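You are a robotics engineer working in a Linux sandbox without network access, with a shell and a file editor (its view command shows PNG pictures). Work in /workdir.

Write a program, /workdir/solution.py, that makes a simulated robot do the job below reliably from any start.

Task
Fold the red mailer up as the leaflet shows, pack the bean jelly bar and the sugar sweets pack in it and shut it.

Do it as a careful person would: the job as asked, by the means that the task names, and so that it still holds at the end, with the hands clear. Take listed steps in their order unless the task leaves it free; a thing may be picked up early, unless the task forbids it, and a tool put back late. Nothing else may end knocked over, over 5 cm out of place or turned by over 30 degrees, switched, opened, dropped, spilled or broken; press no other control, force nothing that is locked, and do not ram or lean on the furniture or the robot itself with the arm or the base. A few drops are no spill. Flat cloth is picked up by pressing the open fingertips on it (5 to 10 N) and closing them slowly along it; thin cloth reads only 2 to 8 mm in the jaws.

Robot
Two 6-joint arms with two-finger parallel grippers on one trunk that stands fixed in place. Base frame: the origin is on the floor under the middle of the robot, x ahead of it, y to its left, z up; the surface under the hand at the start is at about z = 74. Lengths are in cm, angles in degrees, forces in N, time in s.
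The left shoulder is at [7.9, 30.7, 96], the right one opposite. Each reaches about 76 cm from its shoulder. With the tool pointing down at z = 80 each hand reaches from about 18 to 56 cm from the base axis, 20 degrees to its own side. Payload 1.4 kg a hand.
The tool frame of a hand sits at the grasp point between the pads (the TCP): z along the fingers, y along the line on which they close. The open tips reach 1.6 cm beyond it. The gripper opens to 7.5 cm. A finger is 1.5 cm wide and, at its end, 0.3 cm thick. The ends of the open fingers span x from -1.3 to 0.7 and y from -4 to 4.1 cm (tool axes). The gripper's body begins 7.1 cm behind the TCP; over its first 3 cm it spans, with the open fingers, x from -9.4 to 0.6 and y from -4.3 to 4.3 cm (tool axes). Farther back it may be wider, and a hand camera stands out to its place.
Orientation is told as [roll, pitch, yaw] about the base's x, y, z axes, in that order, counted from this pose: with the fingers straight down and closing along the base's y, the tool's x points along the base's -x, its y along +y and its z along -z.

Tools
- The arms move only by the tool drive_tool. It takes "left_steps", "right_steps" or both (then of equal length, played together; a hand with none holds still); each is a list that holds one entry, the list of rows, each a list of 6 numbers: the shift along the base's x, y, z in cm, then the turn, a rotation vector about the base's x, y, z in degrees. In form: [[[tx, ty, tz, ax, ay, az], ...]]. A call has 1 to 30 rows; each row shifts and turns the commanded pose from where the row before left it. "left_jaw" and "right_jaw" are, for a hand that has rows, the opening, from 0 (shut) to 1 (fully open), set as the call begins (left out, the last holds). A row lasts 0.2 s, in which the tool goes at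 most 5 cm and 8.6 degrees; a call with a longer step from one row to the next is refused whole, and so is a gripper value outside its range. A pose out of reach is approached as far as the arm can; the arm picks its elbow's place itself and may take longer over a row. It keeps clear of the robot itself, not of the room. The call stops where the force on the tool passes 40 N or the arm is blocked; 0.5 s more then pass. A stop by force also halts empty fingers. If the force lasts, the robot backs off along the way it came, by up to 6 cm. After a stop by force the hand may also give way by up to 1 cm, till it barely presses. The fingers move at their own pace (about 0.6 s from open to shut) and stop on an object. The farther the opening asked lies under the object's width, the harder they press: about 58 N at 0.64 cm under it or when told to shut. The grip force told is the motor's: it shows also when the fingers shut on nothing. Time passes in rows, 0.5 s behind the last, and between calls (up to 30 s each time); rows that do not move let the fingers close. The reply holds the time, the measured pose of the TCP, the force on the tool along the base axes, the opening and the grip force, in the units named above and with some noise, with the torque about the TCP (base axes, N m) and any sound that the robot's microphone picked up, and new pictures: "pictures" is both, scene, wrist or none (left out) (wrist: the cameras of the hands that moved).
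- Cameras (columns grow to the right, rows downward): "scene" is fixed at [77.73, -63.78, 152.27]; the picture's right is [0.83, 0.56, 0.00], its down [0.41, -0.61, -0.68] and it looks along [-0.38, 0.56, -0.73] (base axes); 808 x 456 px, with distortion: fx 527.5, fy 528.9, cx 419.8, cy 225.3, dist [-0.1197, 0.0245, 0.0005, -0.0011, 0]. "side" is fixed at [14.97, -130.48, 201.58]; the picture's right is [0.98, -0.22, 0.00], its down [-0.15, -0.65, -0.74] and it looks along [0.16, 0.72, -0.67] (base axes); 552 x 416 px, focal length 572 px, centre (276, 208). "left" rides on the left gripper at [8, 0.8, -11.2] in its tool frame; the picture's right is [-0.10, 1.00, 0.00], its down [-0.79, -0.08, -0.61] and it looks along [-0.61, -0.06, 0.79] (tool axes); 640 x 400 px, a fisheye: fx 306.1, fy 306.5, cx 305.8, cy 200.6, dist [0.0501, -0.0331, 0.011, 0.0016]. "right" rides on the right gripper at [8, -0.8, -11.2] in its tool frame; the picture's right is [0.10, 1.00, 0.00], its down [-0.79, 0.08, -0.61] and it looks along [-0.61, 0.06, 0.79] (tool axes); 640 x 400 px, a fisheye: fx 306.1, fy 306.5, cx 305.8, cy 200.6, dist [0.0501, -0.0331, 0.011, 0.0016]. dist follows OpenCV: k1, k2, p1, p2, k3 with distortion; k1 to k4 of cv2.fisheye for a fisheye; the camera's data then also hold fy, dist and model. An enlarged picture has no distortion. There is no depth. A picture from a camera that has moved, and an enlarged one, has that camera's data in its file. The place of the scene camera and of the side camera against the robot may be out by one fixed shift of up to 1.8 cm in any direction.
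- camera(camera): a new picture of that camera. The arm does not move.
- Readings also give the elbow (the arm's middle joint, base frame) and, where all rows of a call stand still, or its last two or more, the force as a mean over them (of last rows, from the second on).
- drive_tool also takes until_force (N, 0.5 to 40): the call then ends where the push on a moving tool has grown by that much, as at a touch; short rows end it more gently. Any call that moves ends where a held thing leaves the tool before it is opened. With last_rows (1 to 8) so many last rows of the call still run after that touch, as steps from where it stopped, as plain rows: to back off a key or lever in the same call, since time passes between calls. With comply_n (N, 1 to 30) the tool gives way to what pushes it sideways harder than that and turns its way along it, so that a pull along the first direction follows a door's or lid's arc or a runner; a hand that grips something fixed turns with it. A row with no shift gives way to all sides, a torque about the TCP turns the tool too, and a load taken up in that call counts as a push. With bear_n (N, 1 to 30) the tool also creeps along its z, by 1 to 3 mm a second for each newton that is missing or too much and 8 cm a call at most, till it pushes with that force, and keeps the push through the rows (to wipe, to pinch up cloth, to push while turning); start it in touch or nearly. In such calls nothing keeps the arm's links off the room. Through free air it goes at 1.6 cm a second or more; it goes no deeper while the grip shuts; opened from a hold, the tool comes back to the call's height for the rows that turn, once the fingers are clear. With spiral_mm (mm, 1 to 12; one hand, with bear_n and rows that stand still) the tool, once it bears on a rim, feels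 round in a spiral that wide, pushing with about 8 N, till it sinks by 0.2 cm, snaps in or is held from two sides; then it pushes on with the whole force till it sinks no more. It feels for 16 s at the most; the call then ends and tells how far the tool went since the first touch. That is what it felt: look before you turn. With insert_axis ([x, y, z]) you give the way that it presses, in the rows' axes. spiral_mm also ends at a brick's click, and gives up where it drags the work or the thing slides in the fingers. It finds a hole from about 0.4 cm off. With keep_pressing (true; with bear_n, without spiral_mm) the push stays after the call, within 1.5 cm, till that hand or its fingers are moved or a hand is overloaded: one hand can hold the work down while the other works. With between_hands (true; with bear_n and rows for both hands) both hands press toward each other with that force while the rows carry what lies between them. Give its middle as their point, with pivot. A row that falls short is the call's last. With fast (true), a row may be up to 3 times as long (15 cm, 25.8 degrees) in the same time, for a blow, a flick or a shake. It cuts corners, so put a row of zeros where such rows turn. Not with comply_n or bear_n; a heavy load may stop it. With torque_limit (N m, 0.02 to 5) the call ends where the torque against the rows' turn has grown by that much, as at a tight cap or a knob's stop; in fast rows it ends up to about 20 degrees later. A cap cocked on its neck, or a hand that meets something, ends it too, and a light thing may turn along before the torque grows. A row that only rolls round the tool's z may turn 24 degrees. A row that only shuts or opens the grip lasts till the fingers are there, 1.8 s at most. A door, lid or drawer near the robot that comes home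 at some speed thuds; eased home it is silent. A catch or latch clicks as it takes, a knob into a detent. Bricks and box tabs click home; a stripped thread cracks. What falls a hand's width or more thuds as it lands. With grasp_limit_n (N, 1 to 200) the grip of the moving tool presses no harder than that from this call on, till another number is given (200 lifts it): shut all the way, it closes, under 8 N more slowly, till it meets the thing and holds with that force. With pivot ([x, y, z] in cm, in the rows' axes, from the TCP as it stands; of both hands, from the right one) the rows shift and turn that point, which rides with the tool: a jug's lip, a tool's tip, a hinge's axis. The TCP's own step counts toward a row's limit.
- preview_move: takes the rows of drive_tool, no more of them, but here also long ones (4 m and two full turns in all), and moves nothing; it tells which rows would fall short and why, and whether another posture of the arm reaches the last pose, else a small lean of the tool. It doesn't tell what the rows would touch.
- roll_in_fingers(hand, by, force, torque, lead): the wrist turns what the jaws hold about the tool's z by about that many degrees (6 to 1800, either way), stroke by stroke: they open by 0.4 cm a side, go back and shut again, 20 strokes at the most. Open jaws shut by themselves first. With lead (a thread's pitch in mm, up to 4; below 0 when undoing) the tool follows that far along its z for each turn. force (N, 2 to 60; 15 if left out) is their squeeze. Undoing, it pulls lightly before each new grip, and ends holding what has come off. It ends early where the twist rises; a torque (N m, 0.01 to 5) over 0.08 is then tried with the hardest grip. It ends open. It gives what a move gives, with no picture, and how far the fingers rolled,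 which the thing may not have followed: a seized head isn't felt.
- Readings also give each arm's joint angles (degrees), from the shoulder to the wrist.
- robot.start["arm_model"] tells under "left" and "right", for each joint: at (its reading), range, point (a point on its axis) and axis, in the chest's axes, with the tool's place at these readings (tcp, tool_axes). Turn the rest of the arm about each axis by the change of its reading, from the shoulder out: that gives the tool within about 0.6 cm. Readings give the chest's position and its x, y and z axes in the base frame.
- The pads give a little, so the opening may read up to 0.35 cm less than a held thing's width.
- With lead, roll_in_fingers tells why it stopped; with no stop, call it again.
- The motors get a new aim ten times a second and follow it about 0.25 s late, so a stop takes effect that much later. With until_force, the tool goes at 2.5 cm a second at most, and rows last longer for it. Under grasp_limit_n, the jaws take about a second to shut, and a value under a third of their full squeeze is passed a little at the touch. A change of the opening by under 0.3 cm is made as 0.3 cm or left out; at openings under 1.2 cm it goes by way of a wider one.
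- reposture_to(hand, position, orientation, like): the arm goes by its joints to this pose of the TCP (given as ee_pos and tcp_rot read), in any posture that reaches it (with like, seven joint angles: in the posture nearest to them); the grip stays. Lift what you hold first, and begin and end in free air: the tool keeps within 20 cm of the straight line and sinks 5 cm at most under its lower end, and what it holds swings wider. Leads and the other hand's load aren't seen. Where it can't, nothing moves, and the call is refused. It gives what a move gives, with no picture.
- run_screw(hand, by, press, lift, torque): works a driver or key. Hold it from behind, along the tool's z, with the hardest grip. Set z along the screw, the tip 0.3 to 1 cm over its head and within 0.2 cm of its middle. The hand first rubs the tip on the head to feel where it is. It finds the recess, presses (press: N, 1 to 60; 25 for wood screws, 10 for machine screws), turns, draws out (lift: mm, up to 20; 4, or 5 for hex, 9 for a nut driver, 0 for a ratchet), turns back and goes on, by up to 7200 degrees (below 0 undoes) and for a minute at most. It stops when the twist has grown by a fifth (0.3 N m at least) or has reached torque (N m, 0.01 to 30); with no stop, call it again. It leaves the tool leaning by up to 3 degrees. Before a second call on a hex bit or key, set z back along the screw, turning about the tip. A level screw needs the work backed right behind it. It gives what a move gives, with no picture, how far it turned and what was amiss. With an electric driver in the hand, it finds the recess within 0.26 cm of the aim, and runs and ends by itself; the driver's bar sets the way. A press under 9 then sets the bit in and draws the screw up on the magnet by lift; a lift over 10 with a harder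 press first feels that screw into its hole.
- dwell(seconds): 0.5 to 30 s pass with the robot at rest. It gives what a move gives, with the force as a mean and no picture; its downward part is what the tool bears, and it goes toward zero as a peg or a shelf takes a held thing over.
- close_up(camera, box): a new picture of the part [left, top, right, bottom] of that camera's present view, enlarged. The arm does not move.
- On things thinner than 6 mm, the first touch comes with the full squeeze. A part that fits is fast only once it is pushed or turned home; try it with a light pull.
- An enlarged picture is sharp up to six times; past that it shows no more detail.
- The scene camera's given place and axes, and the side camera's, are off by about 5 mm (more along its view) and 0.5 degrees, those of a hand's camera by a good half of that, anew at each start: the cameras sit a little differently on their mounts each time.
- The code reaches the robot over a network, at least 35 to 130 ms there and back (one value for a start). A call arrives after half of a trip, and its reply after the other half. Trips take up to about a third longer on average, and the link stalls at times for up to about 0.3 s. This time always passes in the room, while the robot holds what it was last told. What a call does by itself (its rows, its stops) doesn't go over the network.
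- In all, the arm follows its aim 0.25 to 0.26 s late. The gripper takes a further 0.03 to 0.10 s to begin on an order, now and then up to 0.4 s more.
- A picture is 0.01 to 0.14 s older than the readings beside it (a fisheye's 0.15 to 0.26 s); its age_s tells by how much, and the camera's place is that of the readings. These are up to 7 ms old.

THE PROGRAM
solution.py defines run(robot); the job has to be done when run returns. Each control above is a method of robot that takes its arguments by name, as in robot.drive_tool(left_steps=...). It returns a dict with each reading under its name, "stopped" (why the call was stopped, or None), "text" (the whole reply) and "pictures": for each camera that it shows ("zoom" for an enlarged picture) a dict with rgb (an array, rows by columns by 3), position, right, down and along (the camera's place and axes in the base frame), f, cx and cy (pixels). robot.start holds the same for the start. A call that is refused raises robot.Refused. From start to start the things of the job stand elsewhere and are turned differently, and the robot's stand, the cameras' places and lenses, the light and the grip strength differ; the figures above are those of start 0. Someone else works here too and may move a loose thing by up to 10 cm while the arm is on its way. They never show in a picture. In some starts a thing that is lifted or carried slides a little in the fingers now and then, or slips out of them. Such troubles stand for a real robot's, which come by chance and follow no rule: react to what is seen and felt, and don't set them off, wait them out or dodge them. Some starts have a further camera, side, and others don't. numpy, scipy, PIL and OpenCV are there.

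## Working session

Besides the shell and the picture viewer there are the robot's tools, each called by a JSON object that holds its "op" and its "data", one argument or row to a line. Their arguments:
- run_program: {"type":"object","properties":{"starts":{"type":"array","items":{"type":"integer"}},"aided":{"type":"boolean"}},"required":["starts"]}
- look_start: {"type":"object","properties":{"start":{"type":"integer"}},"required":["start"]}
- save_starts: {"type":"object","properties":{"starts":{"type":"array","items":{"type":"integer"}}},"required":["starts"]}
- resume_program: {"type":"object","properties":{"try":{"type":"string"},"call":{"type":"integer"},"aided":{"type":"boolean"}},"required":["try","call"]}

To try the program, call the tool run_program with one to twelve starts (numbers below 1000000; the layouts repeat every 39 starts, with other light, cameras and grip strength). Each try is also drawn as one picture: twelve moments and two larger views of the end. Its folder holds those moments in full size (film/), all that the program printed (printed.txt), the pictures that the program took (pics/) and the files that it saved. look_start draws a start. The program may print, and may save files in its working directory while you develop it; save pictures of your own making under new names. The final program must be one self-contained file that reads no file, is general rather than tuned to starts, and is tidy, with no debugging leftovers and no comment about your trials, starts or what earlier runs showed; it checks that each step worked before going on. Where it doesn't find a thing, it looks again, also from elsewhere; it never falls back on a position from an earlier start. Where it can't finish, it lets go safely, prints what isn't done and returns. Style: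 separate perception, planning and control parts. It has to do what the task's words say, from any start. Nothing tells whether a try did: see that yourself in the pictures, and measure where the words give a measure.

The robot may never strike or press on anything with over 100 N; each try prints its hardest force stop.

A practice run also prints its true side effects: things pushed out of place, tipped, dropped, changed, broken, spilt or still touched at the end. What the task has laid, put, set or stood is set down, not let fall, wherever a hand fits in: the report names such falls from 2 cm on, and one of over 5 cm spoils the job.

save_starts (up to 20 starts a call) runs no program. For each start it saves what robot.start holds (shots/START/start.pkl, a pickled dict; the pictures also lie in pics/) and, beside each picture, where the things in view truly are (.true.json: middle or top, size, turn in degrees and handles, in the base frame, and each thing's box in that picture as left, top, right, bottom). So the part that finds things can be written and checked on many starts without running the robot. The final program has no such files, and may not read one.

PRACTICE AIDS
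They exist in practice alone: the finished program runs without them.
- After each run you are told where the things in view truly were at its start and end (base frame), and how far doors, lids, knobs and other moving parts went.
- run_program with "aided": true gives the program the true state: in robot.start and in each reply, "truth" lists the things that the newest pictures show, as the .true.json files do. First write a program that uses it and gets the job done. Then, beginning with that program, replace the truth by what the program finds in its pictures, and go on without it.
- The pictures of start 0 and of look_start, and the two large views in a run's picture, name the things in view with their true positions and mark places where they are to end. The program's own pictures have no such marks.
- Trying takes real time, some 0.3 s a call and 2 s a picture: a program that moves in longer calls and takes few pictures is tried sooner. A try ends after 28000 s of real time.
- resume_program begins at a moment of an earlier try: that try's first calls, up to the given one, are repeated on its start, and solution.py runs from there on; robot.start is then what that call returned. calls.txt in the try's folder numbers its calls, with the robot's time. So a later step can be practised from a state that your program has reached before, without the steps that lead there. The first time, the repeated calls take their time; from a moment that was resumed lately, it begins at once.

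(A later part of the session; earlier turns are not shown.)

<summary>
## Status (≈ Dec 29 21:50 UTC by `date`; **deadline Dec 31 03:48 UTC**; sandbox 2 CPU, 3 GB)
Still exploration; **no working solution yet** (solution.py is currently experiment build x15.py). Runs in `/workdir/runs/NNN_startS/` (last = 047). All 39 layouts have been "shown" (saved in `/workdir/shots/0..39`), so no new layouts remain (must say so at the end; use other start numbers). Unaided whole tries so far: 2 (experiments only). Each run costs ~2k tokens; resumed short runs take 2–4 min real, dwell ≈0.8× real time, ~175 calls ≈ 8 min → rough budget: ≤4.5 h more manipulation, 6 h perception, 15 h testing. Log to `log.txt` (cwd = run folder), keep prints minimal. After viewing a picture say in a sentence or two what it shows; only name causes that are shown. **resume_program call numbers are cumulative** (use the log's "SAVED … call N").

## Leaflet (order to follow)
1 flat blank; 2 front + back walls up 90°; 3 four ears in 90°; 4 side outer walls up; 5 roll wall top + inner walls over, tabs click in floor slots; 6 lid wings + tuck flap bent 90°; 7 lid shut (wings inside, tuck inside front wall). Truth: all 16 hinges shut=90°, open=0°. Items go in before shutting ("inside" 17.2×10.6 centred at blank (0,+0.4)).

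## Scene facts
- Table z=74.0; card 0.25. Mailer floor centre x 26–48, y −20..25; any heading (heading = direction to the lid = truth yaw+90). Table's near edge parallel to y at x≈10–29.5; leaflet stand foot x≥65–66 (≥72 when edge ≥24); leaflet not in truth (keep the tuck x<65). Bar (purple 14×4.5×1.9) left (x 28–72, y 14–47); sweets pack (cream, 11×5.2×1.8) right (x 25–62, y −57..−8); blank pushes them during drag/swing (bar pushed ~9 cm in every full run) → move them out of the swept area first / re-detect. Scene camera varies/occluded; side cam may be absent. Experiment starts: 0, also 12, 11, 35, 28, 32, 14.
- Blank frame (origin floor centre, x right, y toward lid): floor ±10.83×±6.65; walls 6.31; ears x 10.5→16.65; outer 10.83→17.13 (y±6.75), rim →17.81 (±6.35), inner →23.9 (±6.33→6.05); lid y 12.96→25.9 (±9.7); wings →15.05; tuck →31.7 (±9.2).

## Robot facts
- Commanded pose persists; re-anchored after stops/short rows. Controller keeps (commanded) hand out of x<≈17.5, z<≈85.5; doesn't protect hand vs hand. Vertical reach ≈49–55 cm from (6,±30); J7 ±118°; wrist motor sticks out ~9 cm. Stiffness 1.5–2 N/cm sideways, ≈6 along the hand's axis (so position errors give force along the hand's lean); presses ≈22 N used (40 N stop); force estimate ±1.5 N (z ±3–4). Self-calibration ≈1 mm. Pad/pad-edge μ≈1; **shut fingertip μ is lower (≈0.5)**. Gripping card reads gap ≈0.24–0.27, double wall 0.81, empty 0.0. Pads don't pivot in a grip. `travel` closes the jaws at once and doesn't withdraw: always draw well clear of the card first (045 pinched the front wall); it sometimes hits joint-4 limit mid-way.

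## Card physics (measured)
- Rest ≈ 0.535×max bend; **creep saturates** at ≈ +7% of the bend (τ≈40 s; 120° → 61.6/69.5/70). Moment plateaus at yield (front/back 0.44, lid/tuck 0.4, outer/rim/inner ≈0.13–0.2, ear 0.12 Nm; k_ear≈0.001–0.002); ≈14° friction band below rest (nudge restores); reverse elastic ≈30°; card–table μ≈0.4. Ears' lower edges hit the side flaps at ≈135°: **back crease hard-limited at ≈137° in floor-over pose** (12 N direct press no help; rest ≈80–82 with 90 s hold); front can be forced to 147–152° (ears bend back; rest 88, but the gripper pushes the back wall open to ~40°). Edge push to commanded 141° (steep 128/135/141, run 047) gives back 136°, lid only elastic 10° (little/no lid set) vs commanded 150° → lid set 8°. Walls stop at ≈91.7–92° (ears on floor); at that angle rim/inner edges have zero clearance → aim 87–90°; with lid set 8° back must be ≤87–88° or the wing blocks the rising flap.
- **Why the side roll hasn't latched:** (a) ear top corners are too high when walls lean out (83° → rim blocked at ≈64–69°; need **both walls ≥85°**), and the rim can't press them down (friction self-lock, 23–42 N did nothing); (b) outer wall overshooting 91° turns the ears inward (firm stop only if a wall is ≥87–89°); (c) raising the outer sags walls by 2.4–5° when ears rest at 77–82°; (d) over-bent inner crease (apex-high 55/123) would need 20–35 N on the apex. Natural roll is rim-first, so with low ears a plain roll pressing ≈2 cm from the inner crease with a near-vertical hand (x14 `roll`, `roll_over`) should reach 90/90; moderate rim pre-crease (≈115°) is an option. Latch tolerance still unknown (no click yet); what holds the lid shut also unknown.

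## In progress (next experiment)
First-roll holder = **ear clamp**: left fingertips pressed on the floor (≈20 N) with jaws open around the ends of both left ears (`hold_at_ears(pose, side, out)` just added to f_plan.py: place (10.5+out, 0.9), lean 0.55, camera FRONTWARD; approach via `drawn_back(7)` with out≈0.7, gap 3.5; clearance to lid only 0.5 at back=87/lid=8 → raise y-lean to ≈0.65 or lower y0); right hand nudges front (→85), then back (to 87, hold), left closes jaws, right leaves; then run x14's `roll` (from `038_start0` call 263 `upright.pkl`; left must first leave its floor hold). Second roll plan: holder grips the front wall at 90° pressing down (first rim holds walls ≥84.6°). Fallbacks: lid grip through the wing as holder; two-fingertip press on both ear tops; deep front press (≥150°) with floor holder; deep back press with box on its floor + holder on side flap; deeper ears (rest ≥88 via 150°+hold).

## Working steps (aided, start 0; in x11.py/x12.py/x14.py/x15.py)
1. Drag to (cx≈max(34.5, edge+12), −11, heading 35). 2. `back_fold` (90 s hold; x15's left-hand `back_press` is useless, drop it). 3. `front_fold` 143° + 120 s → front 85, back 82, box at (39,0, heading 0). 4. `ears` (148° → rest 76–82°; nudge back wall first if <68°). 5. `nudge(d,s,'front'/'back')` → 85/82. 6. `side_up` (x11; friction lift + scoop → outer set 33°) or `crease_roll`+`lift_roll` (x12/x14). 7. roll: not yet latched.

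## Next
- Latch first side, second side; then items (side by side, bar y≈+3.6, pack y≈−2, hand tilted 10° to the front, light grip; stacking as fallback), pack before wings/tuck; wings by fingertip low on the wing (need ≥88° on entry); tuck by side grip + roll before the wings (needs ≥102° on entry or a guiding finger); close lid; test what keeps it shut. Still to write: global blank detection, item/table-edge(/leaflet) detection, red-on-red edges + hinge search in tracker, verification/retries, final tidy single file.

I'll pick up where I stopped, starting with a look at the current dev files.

```bash
cd /workdir; ls dev; wc -l dev/*.py; cat dev/mk.sh; cat dev/f_plan.py
```

```text
a_base.py
b_kin.py
c_model.py
cam.py
chk.py
d_shape.py
e1.py
e10.py
e2.py
e3.py
e4.py
e5.py
e6.py
e7.py
e8.py
e9.py
e_track.py
f_plan.py
g_hands.py
lib.py
mk.sh
mont.py
t_dev.py
t_flat.py
t_motion.py
x1.py
x10.py
x11.py
x12.py
x13.py
x14.py
x15.py
x2.py
x2b.py
x3.py
x4.py
x5.py
x6.py
x7.py
x8.py
x9.py
   151 dev/a_base.py
    81 dev/b_kin.py
    67 dev/c_model.py
    22 dev/cam.py
    36 dev/chk.py
   100 dev/d_shape.py
    19 dev/e1.py
    31 dev/e10.py
    22 dev/e2.py
    32 dev/e3.py
    28 dev/e4.py
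    26 dev/e5.py
    14 dev/e6.py
    30 dev/e7.py
    32 dev/e8.py
    28 dev/e9.py
   232 dev/e_track.py
   295 dev/f_plan.py
   142 dev/g_hands.py
    22 dev/lib.py
    12 dev/mont.py
   146 dev/t_dev.py
    59 dev/t_flat.py
   110 dev/t_motion.py
    64 dev/x1.py
    95 dev/x10.py
    97 dev/x11.py
   107 dev/x12.py
   106 dev/x13.py
   106 dev/x14.py
   117 dev/x15.py
    36 dev/x2.py
    36 dev/x2b.py
    14 dev/x3.py
    20 dev/x4.py
    47 dev/x5.py
    20 dev/x6.py
    32 dev/x7.py
    20 dev/x8.py
    48 dev/x9.py
  2702 total
#!/bin/bash
cd /workdir/dev; cat a_base.py b_kin.py c_model.py d_shape.py e_track.py f_plan.py g_hands.py t_dev.py "$@" > ../solution.py; python3 -m py_compile ../solution.py


# ----------------------------------------------------------------------------
# Planning: the hands' routes for each fold. They are written for the right
# hand in the mailer's frame and mirrored for the left one. Moments are in N cm.
# ----------------------------------------------------------------------------
TABLE = 74.0
WANTED_ROOM = 2.5
OPENING = 7.5
GRASP = vec(0.0, 0.0, 0.0)
BALL, BALL_RADIUS = vec(0.0, 0.0, 1.15), 0.45
NOTHING = (0.0, 0.0, 0.0)
FRONTWARD = (0.0, -1.0, 0.0)
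SPRING_BACK = 21.0
CREASE_SET = (0.0, 20.0, 34.0, 100.0, 170.0), (0.0, 5.0, 14.0, 54.0, 90.0)
YIELD = {"front": 44.0, "back": 44.0, "lid": 40.0, "tuck": 38.0, "side": 22.0, "rim": 12.0, "wing": 25.0, "ear": 12.0}
OTHER = {"left": "right", "right": "left"}
TAG = {"left": "L", "right": "R"}


class Goal:
    """A true pose of the tool, and the force and moment that a point of the tool is to give there."""

    def __init__(self, pose, force=NOTHING, point=TIP, moment=NOTHING):
        self.pose, self.point = pose, point
        self.force, self.moment = np.asarray(force, float), np.asarray(moment, float)

    def shifted(self, shift):
        return Goal(frame(None, shift) @ self.pose, point=self.point)

    def drawn_back(self, distance):
        return self.shifted(-distance * self.pose[:3, 2])

    def giving(self, force=NOTHING, moment=NOTHING, point=None):
        return Goal(self.pose, force, self.point if point is None else point, moment)


class Stage:
    """The frame of the mailer or of one of its panels, with x towards one hand's own side."""

    def __init__(self, pose, side):
        self.sign = -MIRROR[side]
        self.axes, self.origin = pose[:3, :3] * [self.sign, 1.0, 1.0], pose[:3, 3]

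    def goal(self, place, along, camera, point=TIP, force=NOTHING):
        """The goal that brings a point of the tool to a place, with its fingers and its camera in given directions."""
        R = tool_axes(self.axes @ along, self.axes @ camera)
        point = point * [1.0, self.sign, 1.0]
        return Goal(frame(R, self.origin + self.axes @ place - R @ point), self.axes @ force, point)


def parked(side):
    m = MIRROR[side]
    return Goal(frame(rotvec(-20.0 * m * EZ) @ TOOL_DOWN, vec(30.0, 32.0 * m, 97.0)))


class Room:
    """What one arm has to keep clear of: the table, the mailer, other things, the trunk and the other arm."""

    def __init__(self, estimate, side, gap, other, obstacles):
        self.side, self.gap, self.other, self.obstacles = side, gap, other, obstacles
        self.estimate, self.frames = estimate, estimate.frames()

    def at(self, tool):
        balls = robot_balls(self.side, tool, self.gap)
        return min(card_gap(balls, self.frames, PANELS), trunk_gap(balls), ball_gap(balls, self.other),
                   np.min(balls[:, 2] - balls[:, 3]) - TABLE, backward(self.side, tool)[1] / 2 + 1.0,
                   *(box_gap(balls, low, high) for low, high in self.obstacles))

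    def shortfall(self, poses, worst):
        """By how much a way along joint paths comes nearer to things than is wanted, or than its ends are."""
        q = [backward(self.side, pose)[0] for pose in poses]
        path = [forward(self.side, a + (b - a) * s)[0] for a, b in zip(q, q[1:])
                for s in np.linspace(0, 1, 3 + int(np.abs(b - a).max() / 5))]
        ends = [(self.at(pose), pose[:3, 3]) for pose in (poses[0], poses[-1])]
        short = 0.0
        for tool in path:
            wanted = min(WANTED_ROOM, *(room + 0.25 * np.linalg.norm(tool[:3, 3] - p) for room, p in ends))
            short = max(short, wanted - self.at(tool))
            if short >= worst:
                break
        return short

    def way(self, start, goal):
        random = np.random.default_rng(0)
        best, least = [], self.shortfall([start, goal.pose], np.inf)
        for attempt in range(150):
            if least < 0.2 + 0.005 * attempt:
                break
            shares = [random.uniform(0.2, 0.8)] if attempt % 3 == 0 else random.uniform((0, 0.6), (0.4, 1))
            vias = []
            for share in shares:
                via = blend(blend(start, goal.pose, share), parked(self.side).pose, random.uniform(0, 1) ** 2)
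                shift = random.normal((0.0, MIRROR[self.side], 1.5), 1.0) * (1.5 + attempt / 40)
                vias.append(frame(None, shift) @ via)
            short = self.shortfall([start, *vias, goal.pose], least)
            if short < least:
                best, least = vias, short
        return [Goal(via) for via in best] + [goal]


def lid_down_pose(pose, angle):
    """The mailer's pose when its floor is turned up by an angle about the back crease."""
    back = PANELS["back"]
    return pose @ turn_about(back.point, -back.axis * angle)


def hold_on_back_wall(pose, side):
    return Stage(pose, side).goal((4.0, 12.0, CARD), (-0.8, -0.68, -1.0), (1.0, -0.14, 0.0))


def hold_on_floor(pose, side):
    return Stage(pose, side).goal((4.15, -0.8, CARD), (-0.15, 0.42, -1.0), (-0.36, -0.93, 0.0))


class Flap:
    """A flap that is taken up by its free edge with the outer pad of the open hand."""

    def __init__(self, stage, hinge, outward, length, strength, camera):
        self.stage, self.hinge, self.outward, self.camera = stage, vec(*hinge), outward, camera
        self.length, self.load = length, strength / length

    def goal(self, angle, lean, depth=0.0, inward=0.0, upward=0.0, short=0.0):
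        """The pad on the edge with its tip a depth below it, or the tip on the face once the flap is steep."""
        along = -sind(lean) * self.outward - cosd(lean) * EZ
        radial = cosd(angle) * self.outward + sind(angle) * EZ
        place = self.hinge + self.length * radial + depth * (along if angle + lean < 90 else -radial)
        pad = TIP + EY * OPENING / 2 * np.sign(np.cross(along, self.camera) @ self.outward)
        return self.stage.goal(place + short * self.outward, along, self.camera, pad,
                               upward * EZ - inward * self.outward)

    def bent(self, angle, rest):
        return self.load * np.clip((angle - rest) / SPRING_BACK, 0.0, 1.0) + 0.3

    def pushed(self, angle, lean, depth, across, along):
        """A goal with forces across the flap and along it towards its crease."""
        return self.goal(angle, lean, depth, along * cosd(angle) + across * sind(angle),
                         across * cosd(angle) - along * sind(angle))

    def friction_lift(self, squeeze, top=36.0, lean=8.0):
        """Press on the table, slide against the flat edge and take it up, pushing along the card all the way."""
        route = [self.goal(0, lean, 0, 0, -6, 1.2), self.goal(0, lean, 0, 2, -6), self.goal(0, lean, 0, squeeze + 1, -5)]
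        for a in np.linspace(0.0, top, 8):
            route.append(self.pushed(a, lean, 0, self.bent(a, 0.0), squeeze * np.interp(a, (30.0, 60.0), (1.0, 0.5))))
        return route

    def scoop(self, rest, top):
        """Set the tip under a raised edge and push the flap up to an angle."""
        depth = float(np.clip(self.length * sind(rest) - 0.2, 0.0, 1.8))

        def lean(a):
            return np.interp(a, (25.0, 70.0), (15.0, 45.0))
        route = [self.goal(rest, lean(rest), depth, short=3.0), self.goal(rest, lean(rest), depth)]
        for a in np.linspace(rest, top, 2 + int((top - rest) / 9))[1:]:
            slope = max(lean(a), 90.0 - a) if a + lean(a) < 90 else 90.0 - a
            push = self.bent(a, rest) * self.length / (self.length - depth)
            route.append(self.goal(a, lean(a), np.interp(a, (35.0, 55.0), (depth, 1.8)), push * cosd(slope) + 1.0 * (a < 45),
                                   push * sind(slope)))
        return route


def floor_flap(pose, side):
    return Flap(Stage(pose, side), (2.6, HALF_DEPTH, 0.0), -EY, HALF_DEPTH + LID_Y, YIELD["back"], -EX)


def side_flap(pose, side):
    return Flap(Stage(pose, side), (HALF_WIDTH, -1.0, 0.0), EX, INNER_END - HALF_WIDTH, YIELD["side"], FRONTWARD)


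def inner_flap(pose, side, rise=0.0):
    return Flap(Stage(pose, side), (RIM_X, -1.0, rise), EX, INNER_END - RIM_X, YIELD["side"], FRONTWARD)


def turn_over(pose, side, rest):
    """Take the raised inner wall right over the outer one. Pushing level bends the first of the two creases."""
    route = [inner_flap(pose, side).goal(rest, 8, 1.0, short=short) for short in (2.5, 0.0)]
    for a in np.linspace(rest, 172.0, 16)[1:]:
        flap = inner_flap(pose, side, np.interp(a, (rest, rest + 20.0, 90.0, 130.0), (0.0, 1.3, 1.3, 0.4)))
        depth = np.interp(a, (60.0, 110.0), (1.0, 2.6))
        across = flap.bent(a, rest) * np.interp(a, (75.0, 110.0), (1.0, 1.5))
        along = min(7.0, across * np.tan(np.radians(max(95.0 - a, 0.0))))
        route.append(flap.pushed(a, np.interp(a, (60.0, 120.0), (8.0, 45.0)), depth, across, along))
    return route


def outer_flap(pose, side):
    return Flap(Stage(pose, side), (HALF_WIDTH, -1.0, 0.0), EX, 6.6, YIELD["side"], FRONTWARD)


def front_grip(frames, side):
    return Stage(frames["front"], side).goal((3.2, -10.9, CARD / 2), EY, EX, GRASP)


def front_swing(pose, side, floor, front, loaded=True):
    """The grip on the front wall, with the floor at an angle on the back crease and the front crease bent."""
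    frames = panel_frames(lid_down_pose(pose, floor), {"front": front})
    goal = front_grip(frames, side)
    foot = apply(inverse(goal.pose) @ pose, PANELS["back"].point)
    bearing = YIELD["front"] / (2 * HALF_DEPTH * cosd(floor)) if loaded else 0.0
    return goal.giving(-bearing * EZ, point=foot)


def set_after(angle):
    """The angle that a crease springs back to from a bend."""
    return float(np.interp(angle, *CREASE_SET))


def strain(angle, rest):
    """The share of its yield moment that a crease gives at an angle."""
    bend = max(float(np.interp(rest, *CREASE_SET[::-1])), rest + 20.0)
    return float(np.clip((angle - rest) / (bend - rest), 0.0, 1.0))


def seen_from(side, angles):
    """Hinge angles as the right hand's plans name them."""
    swap = {"L": "R", "R": "L"} if side == "left" else {}
    return {name[:-1] + swap.get(name[-1], name[-1]): angle for name, angle in angles.items()}


def attitude(keys, at):
    """Directions of the fingers and of the camera between keys of (value, lean in x, lean in y, camera's bearing)."""
    keys = np.array(keys, float)
    x, y, bearing = (np.interp(at, keys[:, 0], keys[:, k]) for k in (1, 2, 3))
    return vec(x, y, -1.0), vec(sind(bearing), -cosd(bearing), 0.0)


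class Push:
    """The shut fingertips take a flap round its crease, pressing on a spot of its outer face."""

    def __init__(self, hinge, spot, strength, keys, touched=None):
        self.hinge, self.spot, self.keys, self.touched = hinge, vec(*spot, 0.0), keys, touched or hinge
        panel = PANELS[hinge]
        self.force = strength / np.linalg.norm(np.cross(self.spot - panel.point, panel.axis))

    def goal(self, pose, side, angles, angle, load=0.0):
        flap = panel_frames(np.eye(4), {**seen_from(side, angles), self.hinge: angle})[self.touched]
        along, camera = attitude(self.keys, angle)
        overhang = np.tan(np.arcsin(np.clip(-unit(along) @ flap[:3, 2], 0.0, 0.7)))
        place = apply(flap, self.spot - (BALL_RADIUS + 2.3 * overhang) * EZ)
        return Stage(pose, side).goal(place, along, camera, BALL, load * self.force * flap[:3, 2])


EAR_PUSH = {
    "front": Push("front_earR", (14.9, -9.8), YIELD["ear"],
                  [(-15, -0.1, 0.35, -62), (70, -0.7, 0.31, -48), (156, -1.04, -0.05, -55)]),
    "back": Push("back_earR", (14.9, 9.8), YIELD["ear"],
                 [(-15, -0.9, -0.07, -33), (70, -1.0, 0.1, -62), (156, -1.0, 0.65, -80)])}


def ear_grip(pose, side, wall, angle, ear):
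    """A grip on the upper corner of an ear, by which its wall is drawn upright."""
    back = 1.0 if wall == "back" else -1.0
    frames = panel_frames(np.eye(4), {wall: angle, wall + "_earR": ear})
    lean = (42.0 if wall == "back" else 17.0) - back * (92.0 - angle)
    place = apply(frames[wall + "_earR"], (15.2, 10.5 * back, CARD / 2))
    return Stage(pose, side).goal(place, (0.0, sind(lean), -cosd(lean)), FRONTWARD, vec(-0.3, 0.0, 0.6))


NUDGE = {
    "back": Push("back", (12.8, 17.0), 14.0, [(40, -0.9, -0.07, -33), (100, -0.9, 0.1, -45)], "wingR"),
    "front": Push("front", (9.0, -11.6), 16.0, [(40, -0.5, 0.35, 90), (100, -0.5, 0.2, 90)])}


def roll_up(pose, side, outer, bend=None, force=NOTHING):
    """One fingertip on the outer wall; with a bend, the other one on the inner wall: the goal and the opening."""
    rim = min(0.95 * (bend or 0.0), 80.0)
    frames = panel_frames(np.eye(4), {"outerR": outer, "rimR": rim, "innerR": (bend or 0.0) - rim})
    spot = apply(frames["outerR"], (HALF_WIDTH + np.interp(bend or 0.0, (85.0, 125.0), (5.1, 2.8)), -1.0, 0.0))
    span = OPENING * unit(EX - EZ)
    if bend:
        span = spot - apply(frames["innerR"], (INNER_X + 4.0, -1.0, 0.0))
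    elif outer < 45.0:
        spot = apply(frames["outerR"], (RIM_X + 0.2, -1.0, 0.0)) - 1.4 * unit(EX + EZ)
    if span[2] > 0.0 or (bend or 0.0) > 150.0:
        span[2] = min(span[2], 0.0) * (bend < 170.0)
    gap = float(np.linalg.norm(span))
    along = vec(span[2], 0.45 * gap, -span[0])
    return Stage(pose, side).goal(spot, along, FRONTWARD, TIP - EY * gap / 2, force), gap


def roll_over(pose, side, outer, rim, inner, reach, lean, force=NOTHING, gap=None, y=-2.5):
    """One fingertip turns the inner wall over while the other finger backs the outer wall: the goal and the opening."""
    frames = panel_frames(np.eye(4), {"outerR": outer, "rimR": rim, "innerR": inner})
    spot = apply(frames["innerR"], (INNER_X + reach, y, 0.0))
    if gap is None:
        gap = HALF_WIDTH + CARD / 2 - spot[0]
    thickness = np.interp(outer + rim + inner, (150.0, 200.0), (0.3, 0.0))
    corner = 0.5 * np.interp(outer + rim + inner, (100.0, 150.0, 210.0, 260.0), (0.0, 1.0, 1.0, 0.0))
    point = TIP + vec(corner, gap / 2 + thickness, 0.0)
    return Stage(pose, side).goal(spot, (-sind(lean), 0.34, -cosd(lean)), FRONTWARD, point, force), gap


def hold_at_ears(pose, side, out=0.0):
    """The fingertips on the floor with the ends of both ears between them."""
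    return Stage(pose, side).goal((EAR_X + out, 0.9, CARD), (0.0, 0.55, -1.0), FRONTWARD, TIP + 0.5 * EX)
```

```bash
cd /workdir; cat dev/g_hands.py; cat dev/t_dev.py
```

```text
# ----------------------------------------------------------------------------
# Control: moves to true poses, with a lead for the force to push with and for the joints' friction
# ----------------------------------------------------------------------------
JOINT_FRICTION = vec(0.2, 0.65, 0.3, 0.35, 0.35, 0.3)


class Hands:
    def __init__(self, robot, estimate):
        self.robot, self.estimate, self.reply = robot, estimate, robot.start
        self.sent, self.rest, self.lead, self.slip = {}, {}, {}, {}
        self.clicks = 0
        for side in SIDES:
            self.anchor(side)

    def anchor(self, side):
        self.sent[side] = read_pose(self.reply, side)
        self.rest[side] = backward(side, self.sent[side])[0]
        self.lead[side], self.slip[side] = np.zeros(6), np.zeros(6)

    def joints(self, side):
        return backward(side, read_pose(self.reply, side))[0]

    def pose(self, side):
        return self.estimate.tool(side, self.joints(side))

    def aim(self, side):
        return self.estimate.tool(side, self.rest[side])

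    def gap(self, side):
        return self.reply[side + "_finger_gap"]

    def balls(self, side):
        return robot_balls(side, self.pose(side), self.gap(side))

    def pushing(self, side, point=TIP):
        """The force that a point of the tool pushes with, reckoned from how far the joints trail their aim."""
        q = self.joints(side)
        trail = backward(side, self.sent[side])[0] - q - self.slip[side]
        per_newton = np.column_stack([joint_lead(side, q, axis, point) for axis in np.eye(3)])
        return np.linalg.lstsq(per_newton / JOINT_FRICTION[:, None], trail / JOINT_FRICTION, rcond=None)[0]

    def move(self, routes, step=1.0, jaws=None, by_joints=False, hold=0, **options):
        """Move each hand through its goals, all in step; returns why it was stopped, or None."""
        routes = {side: route if isinstance(route, list) else [route] for side, route in routes.items()}
        states = {side: [(self.rest[side], self.lead[side], self.slip[side])] for side in routes}
        for leg in zip(*routes.values()):
            ways = {side: self.way(side, states[side][-1], goal, by_joints) for side, goal in zip(routes, leg)}
            count = max(self.rows_needed(side, way, step) for side, way in ways.items())
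            for side, way in ways.items():
                for k in range(count):
                    q, lead = way((k + 1) / count)
                    before, _, slip = states[side][-1]
                    states[side].append((q, lead, np.clip(slip + 2.0 * (q - before), -JOINT_FRICTION, JOINT_FRICTION)))
        return self.send({side: rows[1:] + rows[-1:] * hold for side, rows in states.items()}, jaws or {}, options)

    def way(self, side, state, goal, by_joints):
        q0, lead0, _ = state
        q1 = self.estimate.joints_for(side, goal.pose)[0]
        lead1 = joint_lead(side, q1, goal.force, goal.point, goal.moment)
        start = self.estimate.tool(side, q0)

        def at(s):
            q = q0 + (q1 - q0) * s if by_joints else self.estimate.joints_for(side, blend(start, goal.pose, s))[0]
            return q, lead0 + (lead1 - lead0) * s
        return at

    @staticmethod
    def rows_needed(side, way, step):
        poses = [forward(side, sum(way(s)))[0] for s in np.linspace(0, 1, 7)]
        rows = np.array([row_between(a, b) for a, b in zip(poses, poses[1:])])
        turn = min(6.5, 4.0 * step)
        need = max(np.linalg.norm(rows[:, :3], axis=1).max() / step, np.linalg.norm(rows[:, 3:], axis=1).max() / turn)
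        return max(1, int(np.ceil(6 * need - 0.01)))

    def send(self, states, jaws, options):
        poses = {side: [forward(side, sum(state))[0] for state in rows] for side, rows in states.items()}
        total = len(next(iter(states.values())))
        for begin in range(0, total, 30):
            end = min(begin + 30, total)
            call = dict(options)
            for side in states:
                chain = [self.sent[side]] + poses[side][begin:end]
                call[side + "_steps"] = [[row_between(a, b).tolist() for a, b in zip(chain, chain[1:])]]
                if side in jaws:
                    call[side + "_jaw"] = float(np.clip(jaws[side] / OPENING, 0.0, 1.0))
                self.sent[side] = chain[-1]
                self.rest[side], self.lead[side], self.slip[side] = states[side][end - 1]
            self.reply = self.robot.drive_tool(**call)
            self.clicks += "click" in self.reply["text"]
            trouble = self.reply["stopped"] or ("out of reach" in self.reply["text"] and "out of reach")
            if trouble:
                for side in states:
                    self.anchor(side)
                return trouble
        return None

    def behind(self, side, goal):
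        """The newtons that a push lacks, told by how far its point trails the goal."""
        way, q = unit(goal.force), self.joints(side)
        eased = forward(side, q + joint_lead(side, q, way, goal.point))[0]
        give = way @ (apply(eased, goal.point) - apply(forward(side, q)[0], goal.point))
        return float(way @ (apply(goal.pose, goal.point) - apply(self.pose(side), goal.point)) / give)

    def push(self, side, route, spare, extra=0.0, step=1.0):
        """Push through goals one at a time, mending the planned force by up to some newtons as the card answers."""
        for goal in route:
            extra = float(np.clip(extra, -np.linalg.norm(goal.force), spare))
            trouble = self.move({side: goal.giving(goal.force + extra * unit(goal.force))}, step)
            if trouble:
                return None
            extra += 0.6 * self.behind(side, goal)
        return extra

    def travel(self, side, goal, gap=None, obstacles=()):
        """Go through free air to a goal, round whatever is in the way."""
        gap = self.gap(side) if gap is None else gap
        room = Room(self.estimate, side, max(gap, self.gap(side)), self.balls(OTHER[side]), obstacles)
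        return self.move({side: room.way(self.aim(side), goal)}, step=4.0, by_joints=True, jaws={side: gap})

    def wait(self, sides, rows=2, jaws=None, **options):
        states = {side: [(self.rest[side], self.lead[side], self.slip[side])] * rows for side in sides}
        return self.send(states, jaws or {}, options)

    def grip(self, side, opening, force=200):
        return self.wait([side], 3, {side: opening}, grasp_limit_n=force)

    def settle(self, *sides, tries=2):
        """Take out what friction or a load has left of the way."""
        for _ in range(tries):
            off = [side for side in sides
                   if np.linalg.norm(apply(self.pose(side), TIP) - apply(self.aim(side), TIP)) > 0.15]
            if not off:
                return
            for side in off:
                self.slip[side] = self.slip[side] + np.clip(self.rest[side] - self.joints(side), -1.0, 1.0)
            self.wait(off)


def row_between(a, b):
    return np.r_[b[:3, 3] - a[:3, 3], turn_of(b[:3, :3] @ a[:3, :3].T)]


# dev-only helpers
import pickle, os
LOG = open('log.txt', 'a')
def log(*a):
    def f(x):
        if isinstance(x, np.ndarray): return np.round(x, 2).tolist()
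        if isinstance(x, (float, np.floating)): return round(float(x), 2)
        if isinstance(x, dict): return ' '.join(f'{k}={f(v)}' for k, v in x.items())
        if isinstance(x, (list, tuple)): return [f(v) for v in x]
        return x
    print(*[f(x) for x in a], file=LOG, flush=True)
TRUE_NAMES = {'inner wall': 'inner', 'front ear': 'front_ear', 'back ear': 'back_ear', 'wall top': 'rim', 'outer wall': 'outer', 'front wall': 'front', 'back wall': 'back', 'lid': 'lid', 'lid wing': 'wing', 'tuck flap': 'tuck'}
def short(n):
    w = n.split()[2:]; tag = {'left': 'L', 'right': 'R'}.get(w[0], '')
    return TRUE_NAMES[' '.join(w[1:] if tag else w)] + tag
class Spy:
    """wraps the robot: counts calls, notes truth and stops"""
    def __init__(self, robot):
        self.r = robot; self.start = robot.start; self.Refused = robot.Refused; self.n = 0; self.T = {}; self.fresh = {}; self.note(robot.start); self.last = robot.start; self.meta = []
    def note(self, r):
        for t in r.get('truth', []) or []:
            if r.get('pictures') or t['name'] not in self.T: self.T[t['name']] = t; self.fresh[t['name']] = self.n
    def __getattr__(self, name):
        def call(**kw):
            r = getattr(self.r, name)(**kw); self.n += 1; self.note(r)
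            if 'left_ee_pos' in r: self.last = r
            for line in r.get('text', '').split('\n'):
                if line.strip() and not line.startswith(('t:', 'left_', 'right_', 'chest', 'truth')) and name not in ('camera', 'close_up', 'preview_move') and 'joints allow' not in line: log(f'  [{self.n}]', line[:220])
            for k, p in (r.get('pictures') or {}).items():
                self.meta.append(dict(n=self.n, key=k, camera=kw.get('camera', k), data={a: b for a, b in p.items() if a != 'rgb'}, reply={a: b for a, b in self.last.items() if a not in ('pictures', 'text', 'truth')}, truth=dict(self.T), fresh=dict(self.fresh)))
                pickle.dump(self.meta, open('meta.pkl', 'wb'))
            return r
        return call
def true_angles(T):
    return {short(n): t['now'] for n, t in T.items() if 'now' in t and n.startswith('red mailer')}
PIVOT_Y = {'back_ear': 9.86, 'front_ear': -9.86, 'wing': 19.35}
def true_pose(T, fresh=None, angles=None):
    F = panel_frames(np.eye(4), angles or true_angles(T)); A, B = [], []; newest = max(fresh.values()) if fresh else 0
    for n, t in T.items():
        if 'now' in t and (not fresh or fresh[n] == newest) and short(n)[:5] in ('front', 'back', 'outer'):
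            p = PANELS[short(n)]; c = p.point + EY * PIVOT_Y.get(p.name[:-1], 0)
            for d in (-5, 5): A.append(apply(F[p.name], c + d * p.axis)); B.append(vec(*t['pivot']) + d * vec(*t['axis']))
    if len(A) < 4: m = T['red mailer']; return flat_pose(*m['centre'][:2], 74.0, m['yaw'])
    A, B = np.array(A), np.array(B); R = Rotation.align_vectors(B - B.mean(0), A - A.mean(0))[0].as_matrix()
    P = frame(R, B.mean(0) - R @ A.mean(0))
    return flat_pose(P[0, 3], P[1, 3], 74.0, heading(R[:, 0])) if R[2, 2] > cosd(1.5) else P
def describe(P): return [P[0, 3], P[1, 3], P[2, 3], heading(P[:3, 0]) + 90, np.degrees(np.arccos(min(1, P[2, 2])))]

def facing(yaw=0, lean=0, lean_dir=0):
    return rotvec(-lean * vec(-sind(lean_dir), cosd(lean_dir), 0)) @ rotvec(EZ * yaw) @ TOOL_DOWN

class Dev:
    def __init__(self, robot, saved=None):
        self.robot = Spy(robot); self.est = Estimate(); self.hands = Hands(self.robot, self.est)
        if saved:
            S = pickle.load(open(saved, 'rb')); self.est.__dict__.update(S['est']); self.hands.__dict__.update(S['hands'])
            self.robot.T, self.robot.fresh, self.robot.n = S['T'], S['fresh'], S['n']; self.fixed = {c: Picture(p) for c, p in S['pics'].items()}; self.pics = S['pics']
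            return
        self.est.pose = true_pose(self.robot.T); self.est.loosen(.05, .5)
        self.pics = {c: p for c, p in robot.start['pictures'].items() if c in ('scene', 'side')}
        self.fixed = {c: Picture(p) for c, p in self.pics.items()}
        self.est.fit([View(c, robot.start['pictures'][c], robot.start) for c in self.fixed])
    def save(self, tag):
        self.hands.wait(SIDES, 1)
        pickle.dump(dict(est=self.est.__dict__, hands={k: v for k, v in self.hands.__dict__.items() if k not in ('robot', 'estimate', 'reply')}, T=self.robot.T, fresh=self.robot.fresh, n=self.robot.n, pics=self.pics), open(tag + '.pkl', 'wb'))
        log('SAVED', tag, 'call', self.robot.n)
    def view(self, c):
        return View(c, self.robot.camera(camera=c)['pictures'][c], self.hands.reply)
    def zoom(self, local, size, cam='scene'):
        pic = self.fixed[cam]; centre = apply(self.est.pose, local)
        u = pic.project(centre); w = size * pic.focal[0] / np.linalg.norm(pic.pose[:3, 3] - centre); h = w * pic.height / pic.width
        b = [max(0, u[0] - w / 2), max(0, u[1] - h / 2), min(pic.width, u[0] + w / 2), min(pic.height, u[1] + h / 2)]
        return View(cam, self.robot.close_up(camera=cam, box=[int(v) for v in b])['pictures']['zoom'], self.hands.reply)
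    def rep(self, tag, cam=None, local=(0, 2, 7), size=62):
        self.zoom(local, size, cam or self.cam)
        if getattr(self.robot.r, 'fake', 0) is True: return
        R = self.robot; first = R.n
        for more in ('side', 'left', 'right', None):
            new = {n: t for n, t in R.T.items() if R.fresh[n] >= first}
            stale = [k for k in self.watch if k not in true_angles(new)]
            if not stale or not more: break
            if more in self.fixed or more in SIDES: R.camera(camera=more)
        self.est.angles.update(true_angles(new))
        if sum(short(n)[:5] in ('front', 'back', 'outer') for n, t in new.items() if 'now' in t) > 1 or 'red mailer' in new: self.est.pose = true_pose(new, None, self.est.angles)
        if stale: tag += f' (unseen {stale})'
        log(f'[{R.n}] {tag}:', np.round(describe(self.est.pose), 1), {k: v for k, v in self.est.angles.items() if abs(v - getattr(self, 'told', {}).get(k, 0)) > 1.4})
        self.told = {k: v if abs(v - getattr(self, 'told', {}).get(k, 0)) > 1.4 else getattr(self, 'told', {}).get(k, 0) for k, v in self.est.angles.items()}
    cam = 'scene'; watch = ('front', 'back')
    def where(self, side, point=TIP, M=None):
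        M = self.est.pose if M is None else M
        return apply(inverse(M), apply(self.hands.pose(side), point)), self.hands.pushing(side, point) @ M[:3, :3]
    def park(self, *sides):
        for s in sides: self.hands.travel(s, parked(s))
    def calibrate(self):
        self.park(*SIDES)
        for s in SIDES:
            m = MIRROR[s]
            for p, yaw, lean, ld in (((28, 14, 90), -30, 0, 0), ((35, 8, 87), -100, 20, -90), ((42, 10, 88), -75, 35, -10), ((38, 2, 86), 20, 30, -60), ((30, 5, 85), 30, 10, 60), ((30, 20, 86), -40, 25, -120)):
                G = frame(facing(yaw * m, lean, ld * m), vec(p[0], p[1] * m, p[2]))
                self.hands.move({s: Goal(G)}, step=4, by_joints=True, hold=2)
                self.est.fit([self.view(s)])
            self.park(s)
    def approach(self, side, goal, gap, way=None):
        """come in from above and outside, and stop just short of a goal"""
        way = way or [goal.shifted([0, 0, 9]), goal.shifted([0, 0, .7])]
        self.hands.travel(side, way[0], gap)
        self.hands.move({side: way[1:]}, step=2, hold=1); self.hands.settle(side)
    def press(self, side, goal, force=22):
        self.approach(side, goal, 0.0, [goal.drawn_back(4).shifted(.7 * EZ), goal.shifted(.7 * EZ)])
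        self.hands.move({side: [goal, goal.giving(-force * EZ)]}, step=.8, hold=1)
    def leave(self, side, *shifts):
        g = Goal(self.hands.aim(side)); route = [g, g.shifted(.7 * EZ)]
        for s in shifts or (-4 * g.pose[:3, 2],): route.append(route[-1].shifted(s))
        self.hands.move({side: route}, step=2); self.park(side)
    def drag(self, target):
        h = self.hands
        for _ in range(4):
            P = self.est.pose; turn = wrap(heading(target[:3, 0]) - heading(P[:3, 0])); shift = target[:3, 3] - P[:3, 3]
            if abs(turn) < 5 and np.linalg.norm(shift) < 1.5: return
            turn = np.clip(turn + np.clip(2 * turn, -7, 7), -60, 60)
            def spots(u): return {s: P[:3, 3] + u * shift + 11.3 * MIRROR[s] * (rotvec(EZ * turn * (u - .5)) @ EY) + CARD * EZ for s in SIDES}
            def goals(u, down, pull):
                return {s: Stage(flat_pose(*spots(u)[s], -90), s).goal(NOTHING, (-.3, .1, -1), (.8, -.6, 0)).giving(pull * unit(spots(u + .01)[s] - spots(u)[s]) - down * EZ) for s in SIDES}
            G = goals(0, 0, 0)
            h.move({s: G[s].shifted([0, 0, 8]) for s in SIDES}, step=4, by_joints=True, jaws=dict.fromkeys(SIDES, 0.0))
            h.move({s: G[s].shifted([0, 0, .7]) for s in SIDES}, step=2, hold=1); h.settle(*SIDES)
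            legs = [G, goals(0, 5, 0)] + [goals(u, 5, 2.4) for u in np.linspace(0, 1, 7)]
            h.move({s: [g[s] for g in legs] for s in SIDES}, step=1.2, hold=2)
            if 0: log('  lag', [(apply(h.aim(s), TIP) - apply(h.pose(s), TIP)) for s in SIDES], [h.pushing(s) for s in SIDES])
            h.move({s: [Goal(h.pose(s), -5 * EZ), Goal(h.pose(s)), Goal(h.pose(s)).shifted([0, 0, 8])] for s in SIDES}, step=2)
            self.est.pose = flat_pose(*(P[:3, 3] + shift), heading(P[:3, 0]) + turn); self.rep('dragged')
    def fold(self, push, s, top, wait=3, steps=(), spare=3):
        h, est = self.hands, self.est; M = est.pose; name = seen_from(s, {push.hinge: 0}).popitem()[0]; A = dict(est.angles); rest = A[name]
        G = push.goal(M, s, A, rest - 15); self.watch = (name,)
        self.approach(s, G, 0.0, [G.drawn_back(6), G])
        a0 = rest; e = 0
        for t in (*steps, top):
            route = [push.goal(M, s, A, a, .02 + .8 * strain(a, rest)) for a in np.linspace(a0, t, 2 + int((t - a0) / 18))]
            e = h.push(s, route + route[-1:], spare, e)
            if e is None: log('STOP'); e = 0
            est.angles[name] = a0 = t; self.rep(f'{name} at {t}'); log('    ', self.where(s, BALL, M), e)
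        end = max(set_after(top), rest + 8)
        h.move({s: [push.goal(M, s, A, a, .6 * strain(a, end)) for a in np.linspace(top, end - 20, 7)[1:]]}, step=1.5, hold=1); est.angles[name] = end
        h.move({s: Goal(h.aim(s)).drawn_back(6)}, step=2); self.rep(f'{name} free')
```

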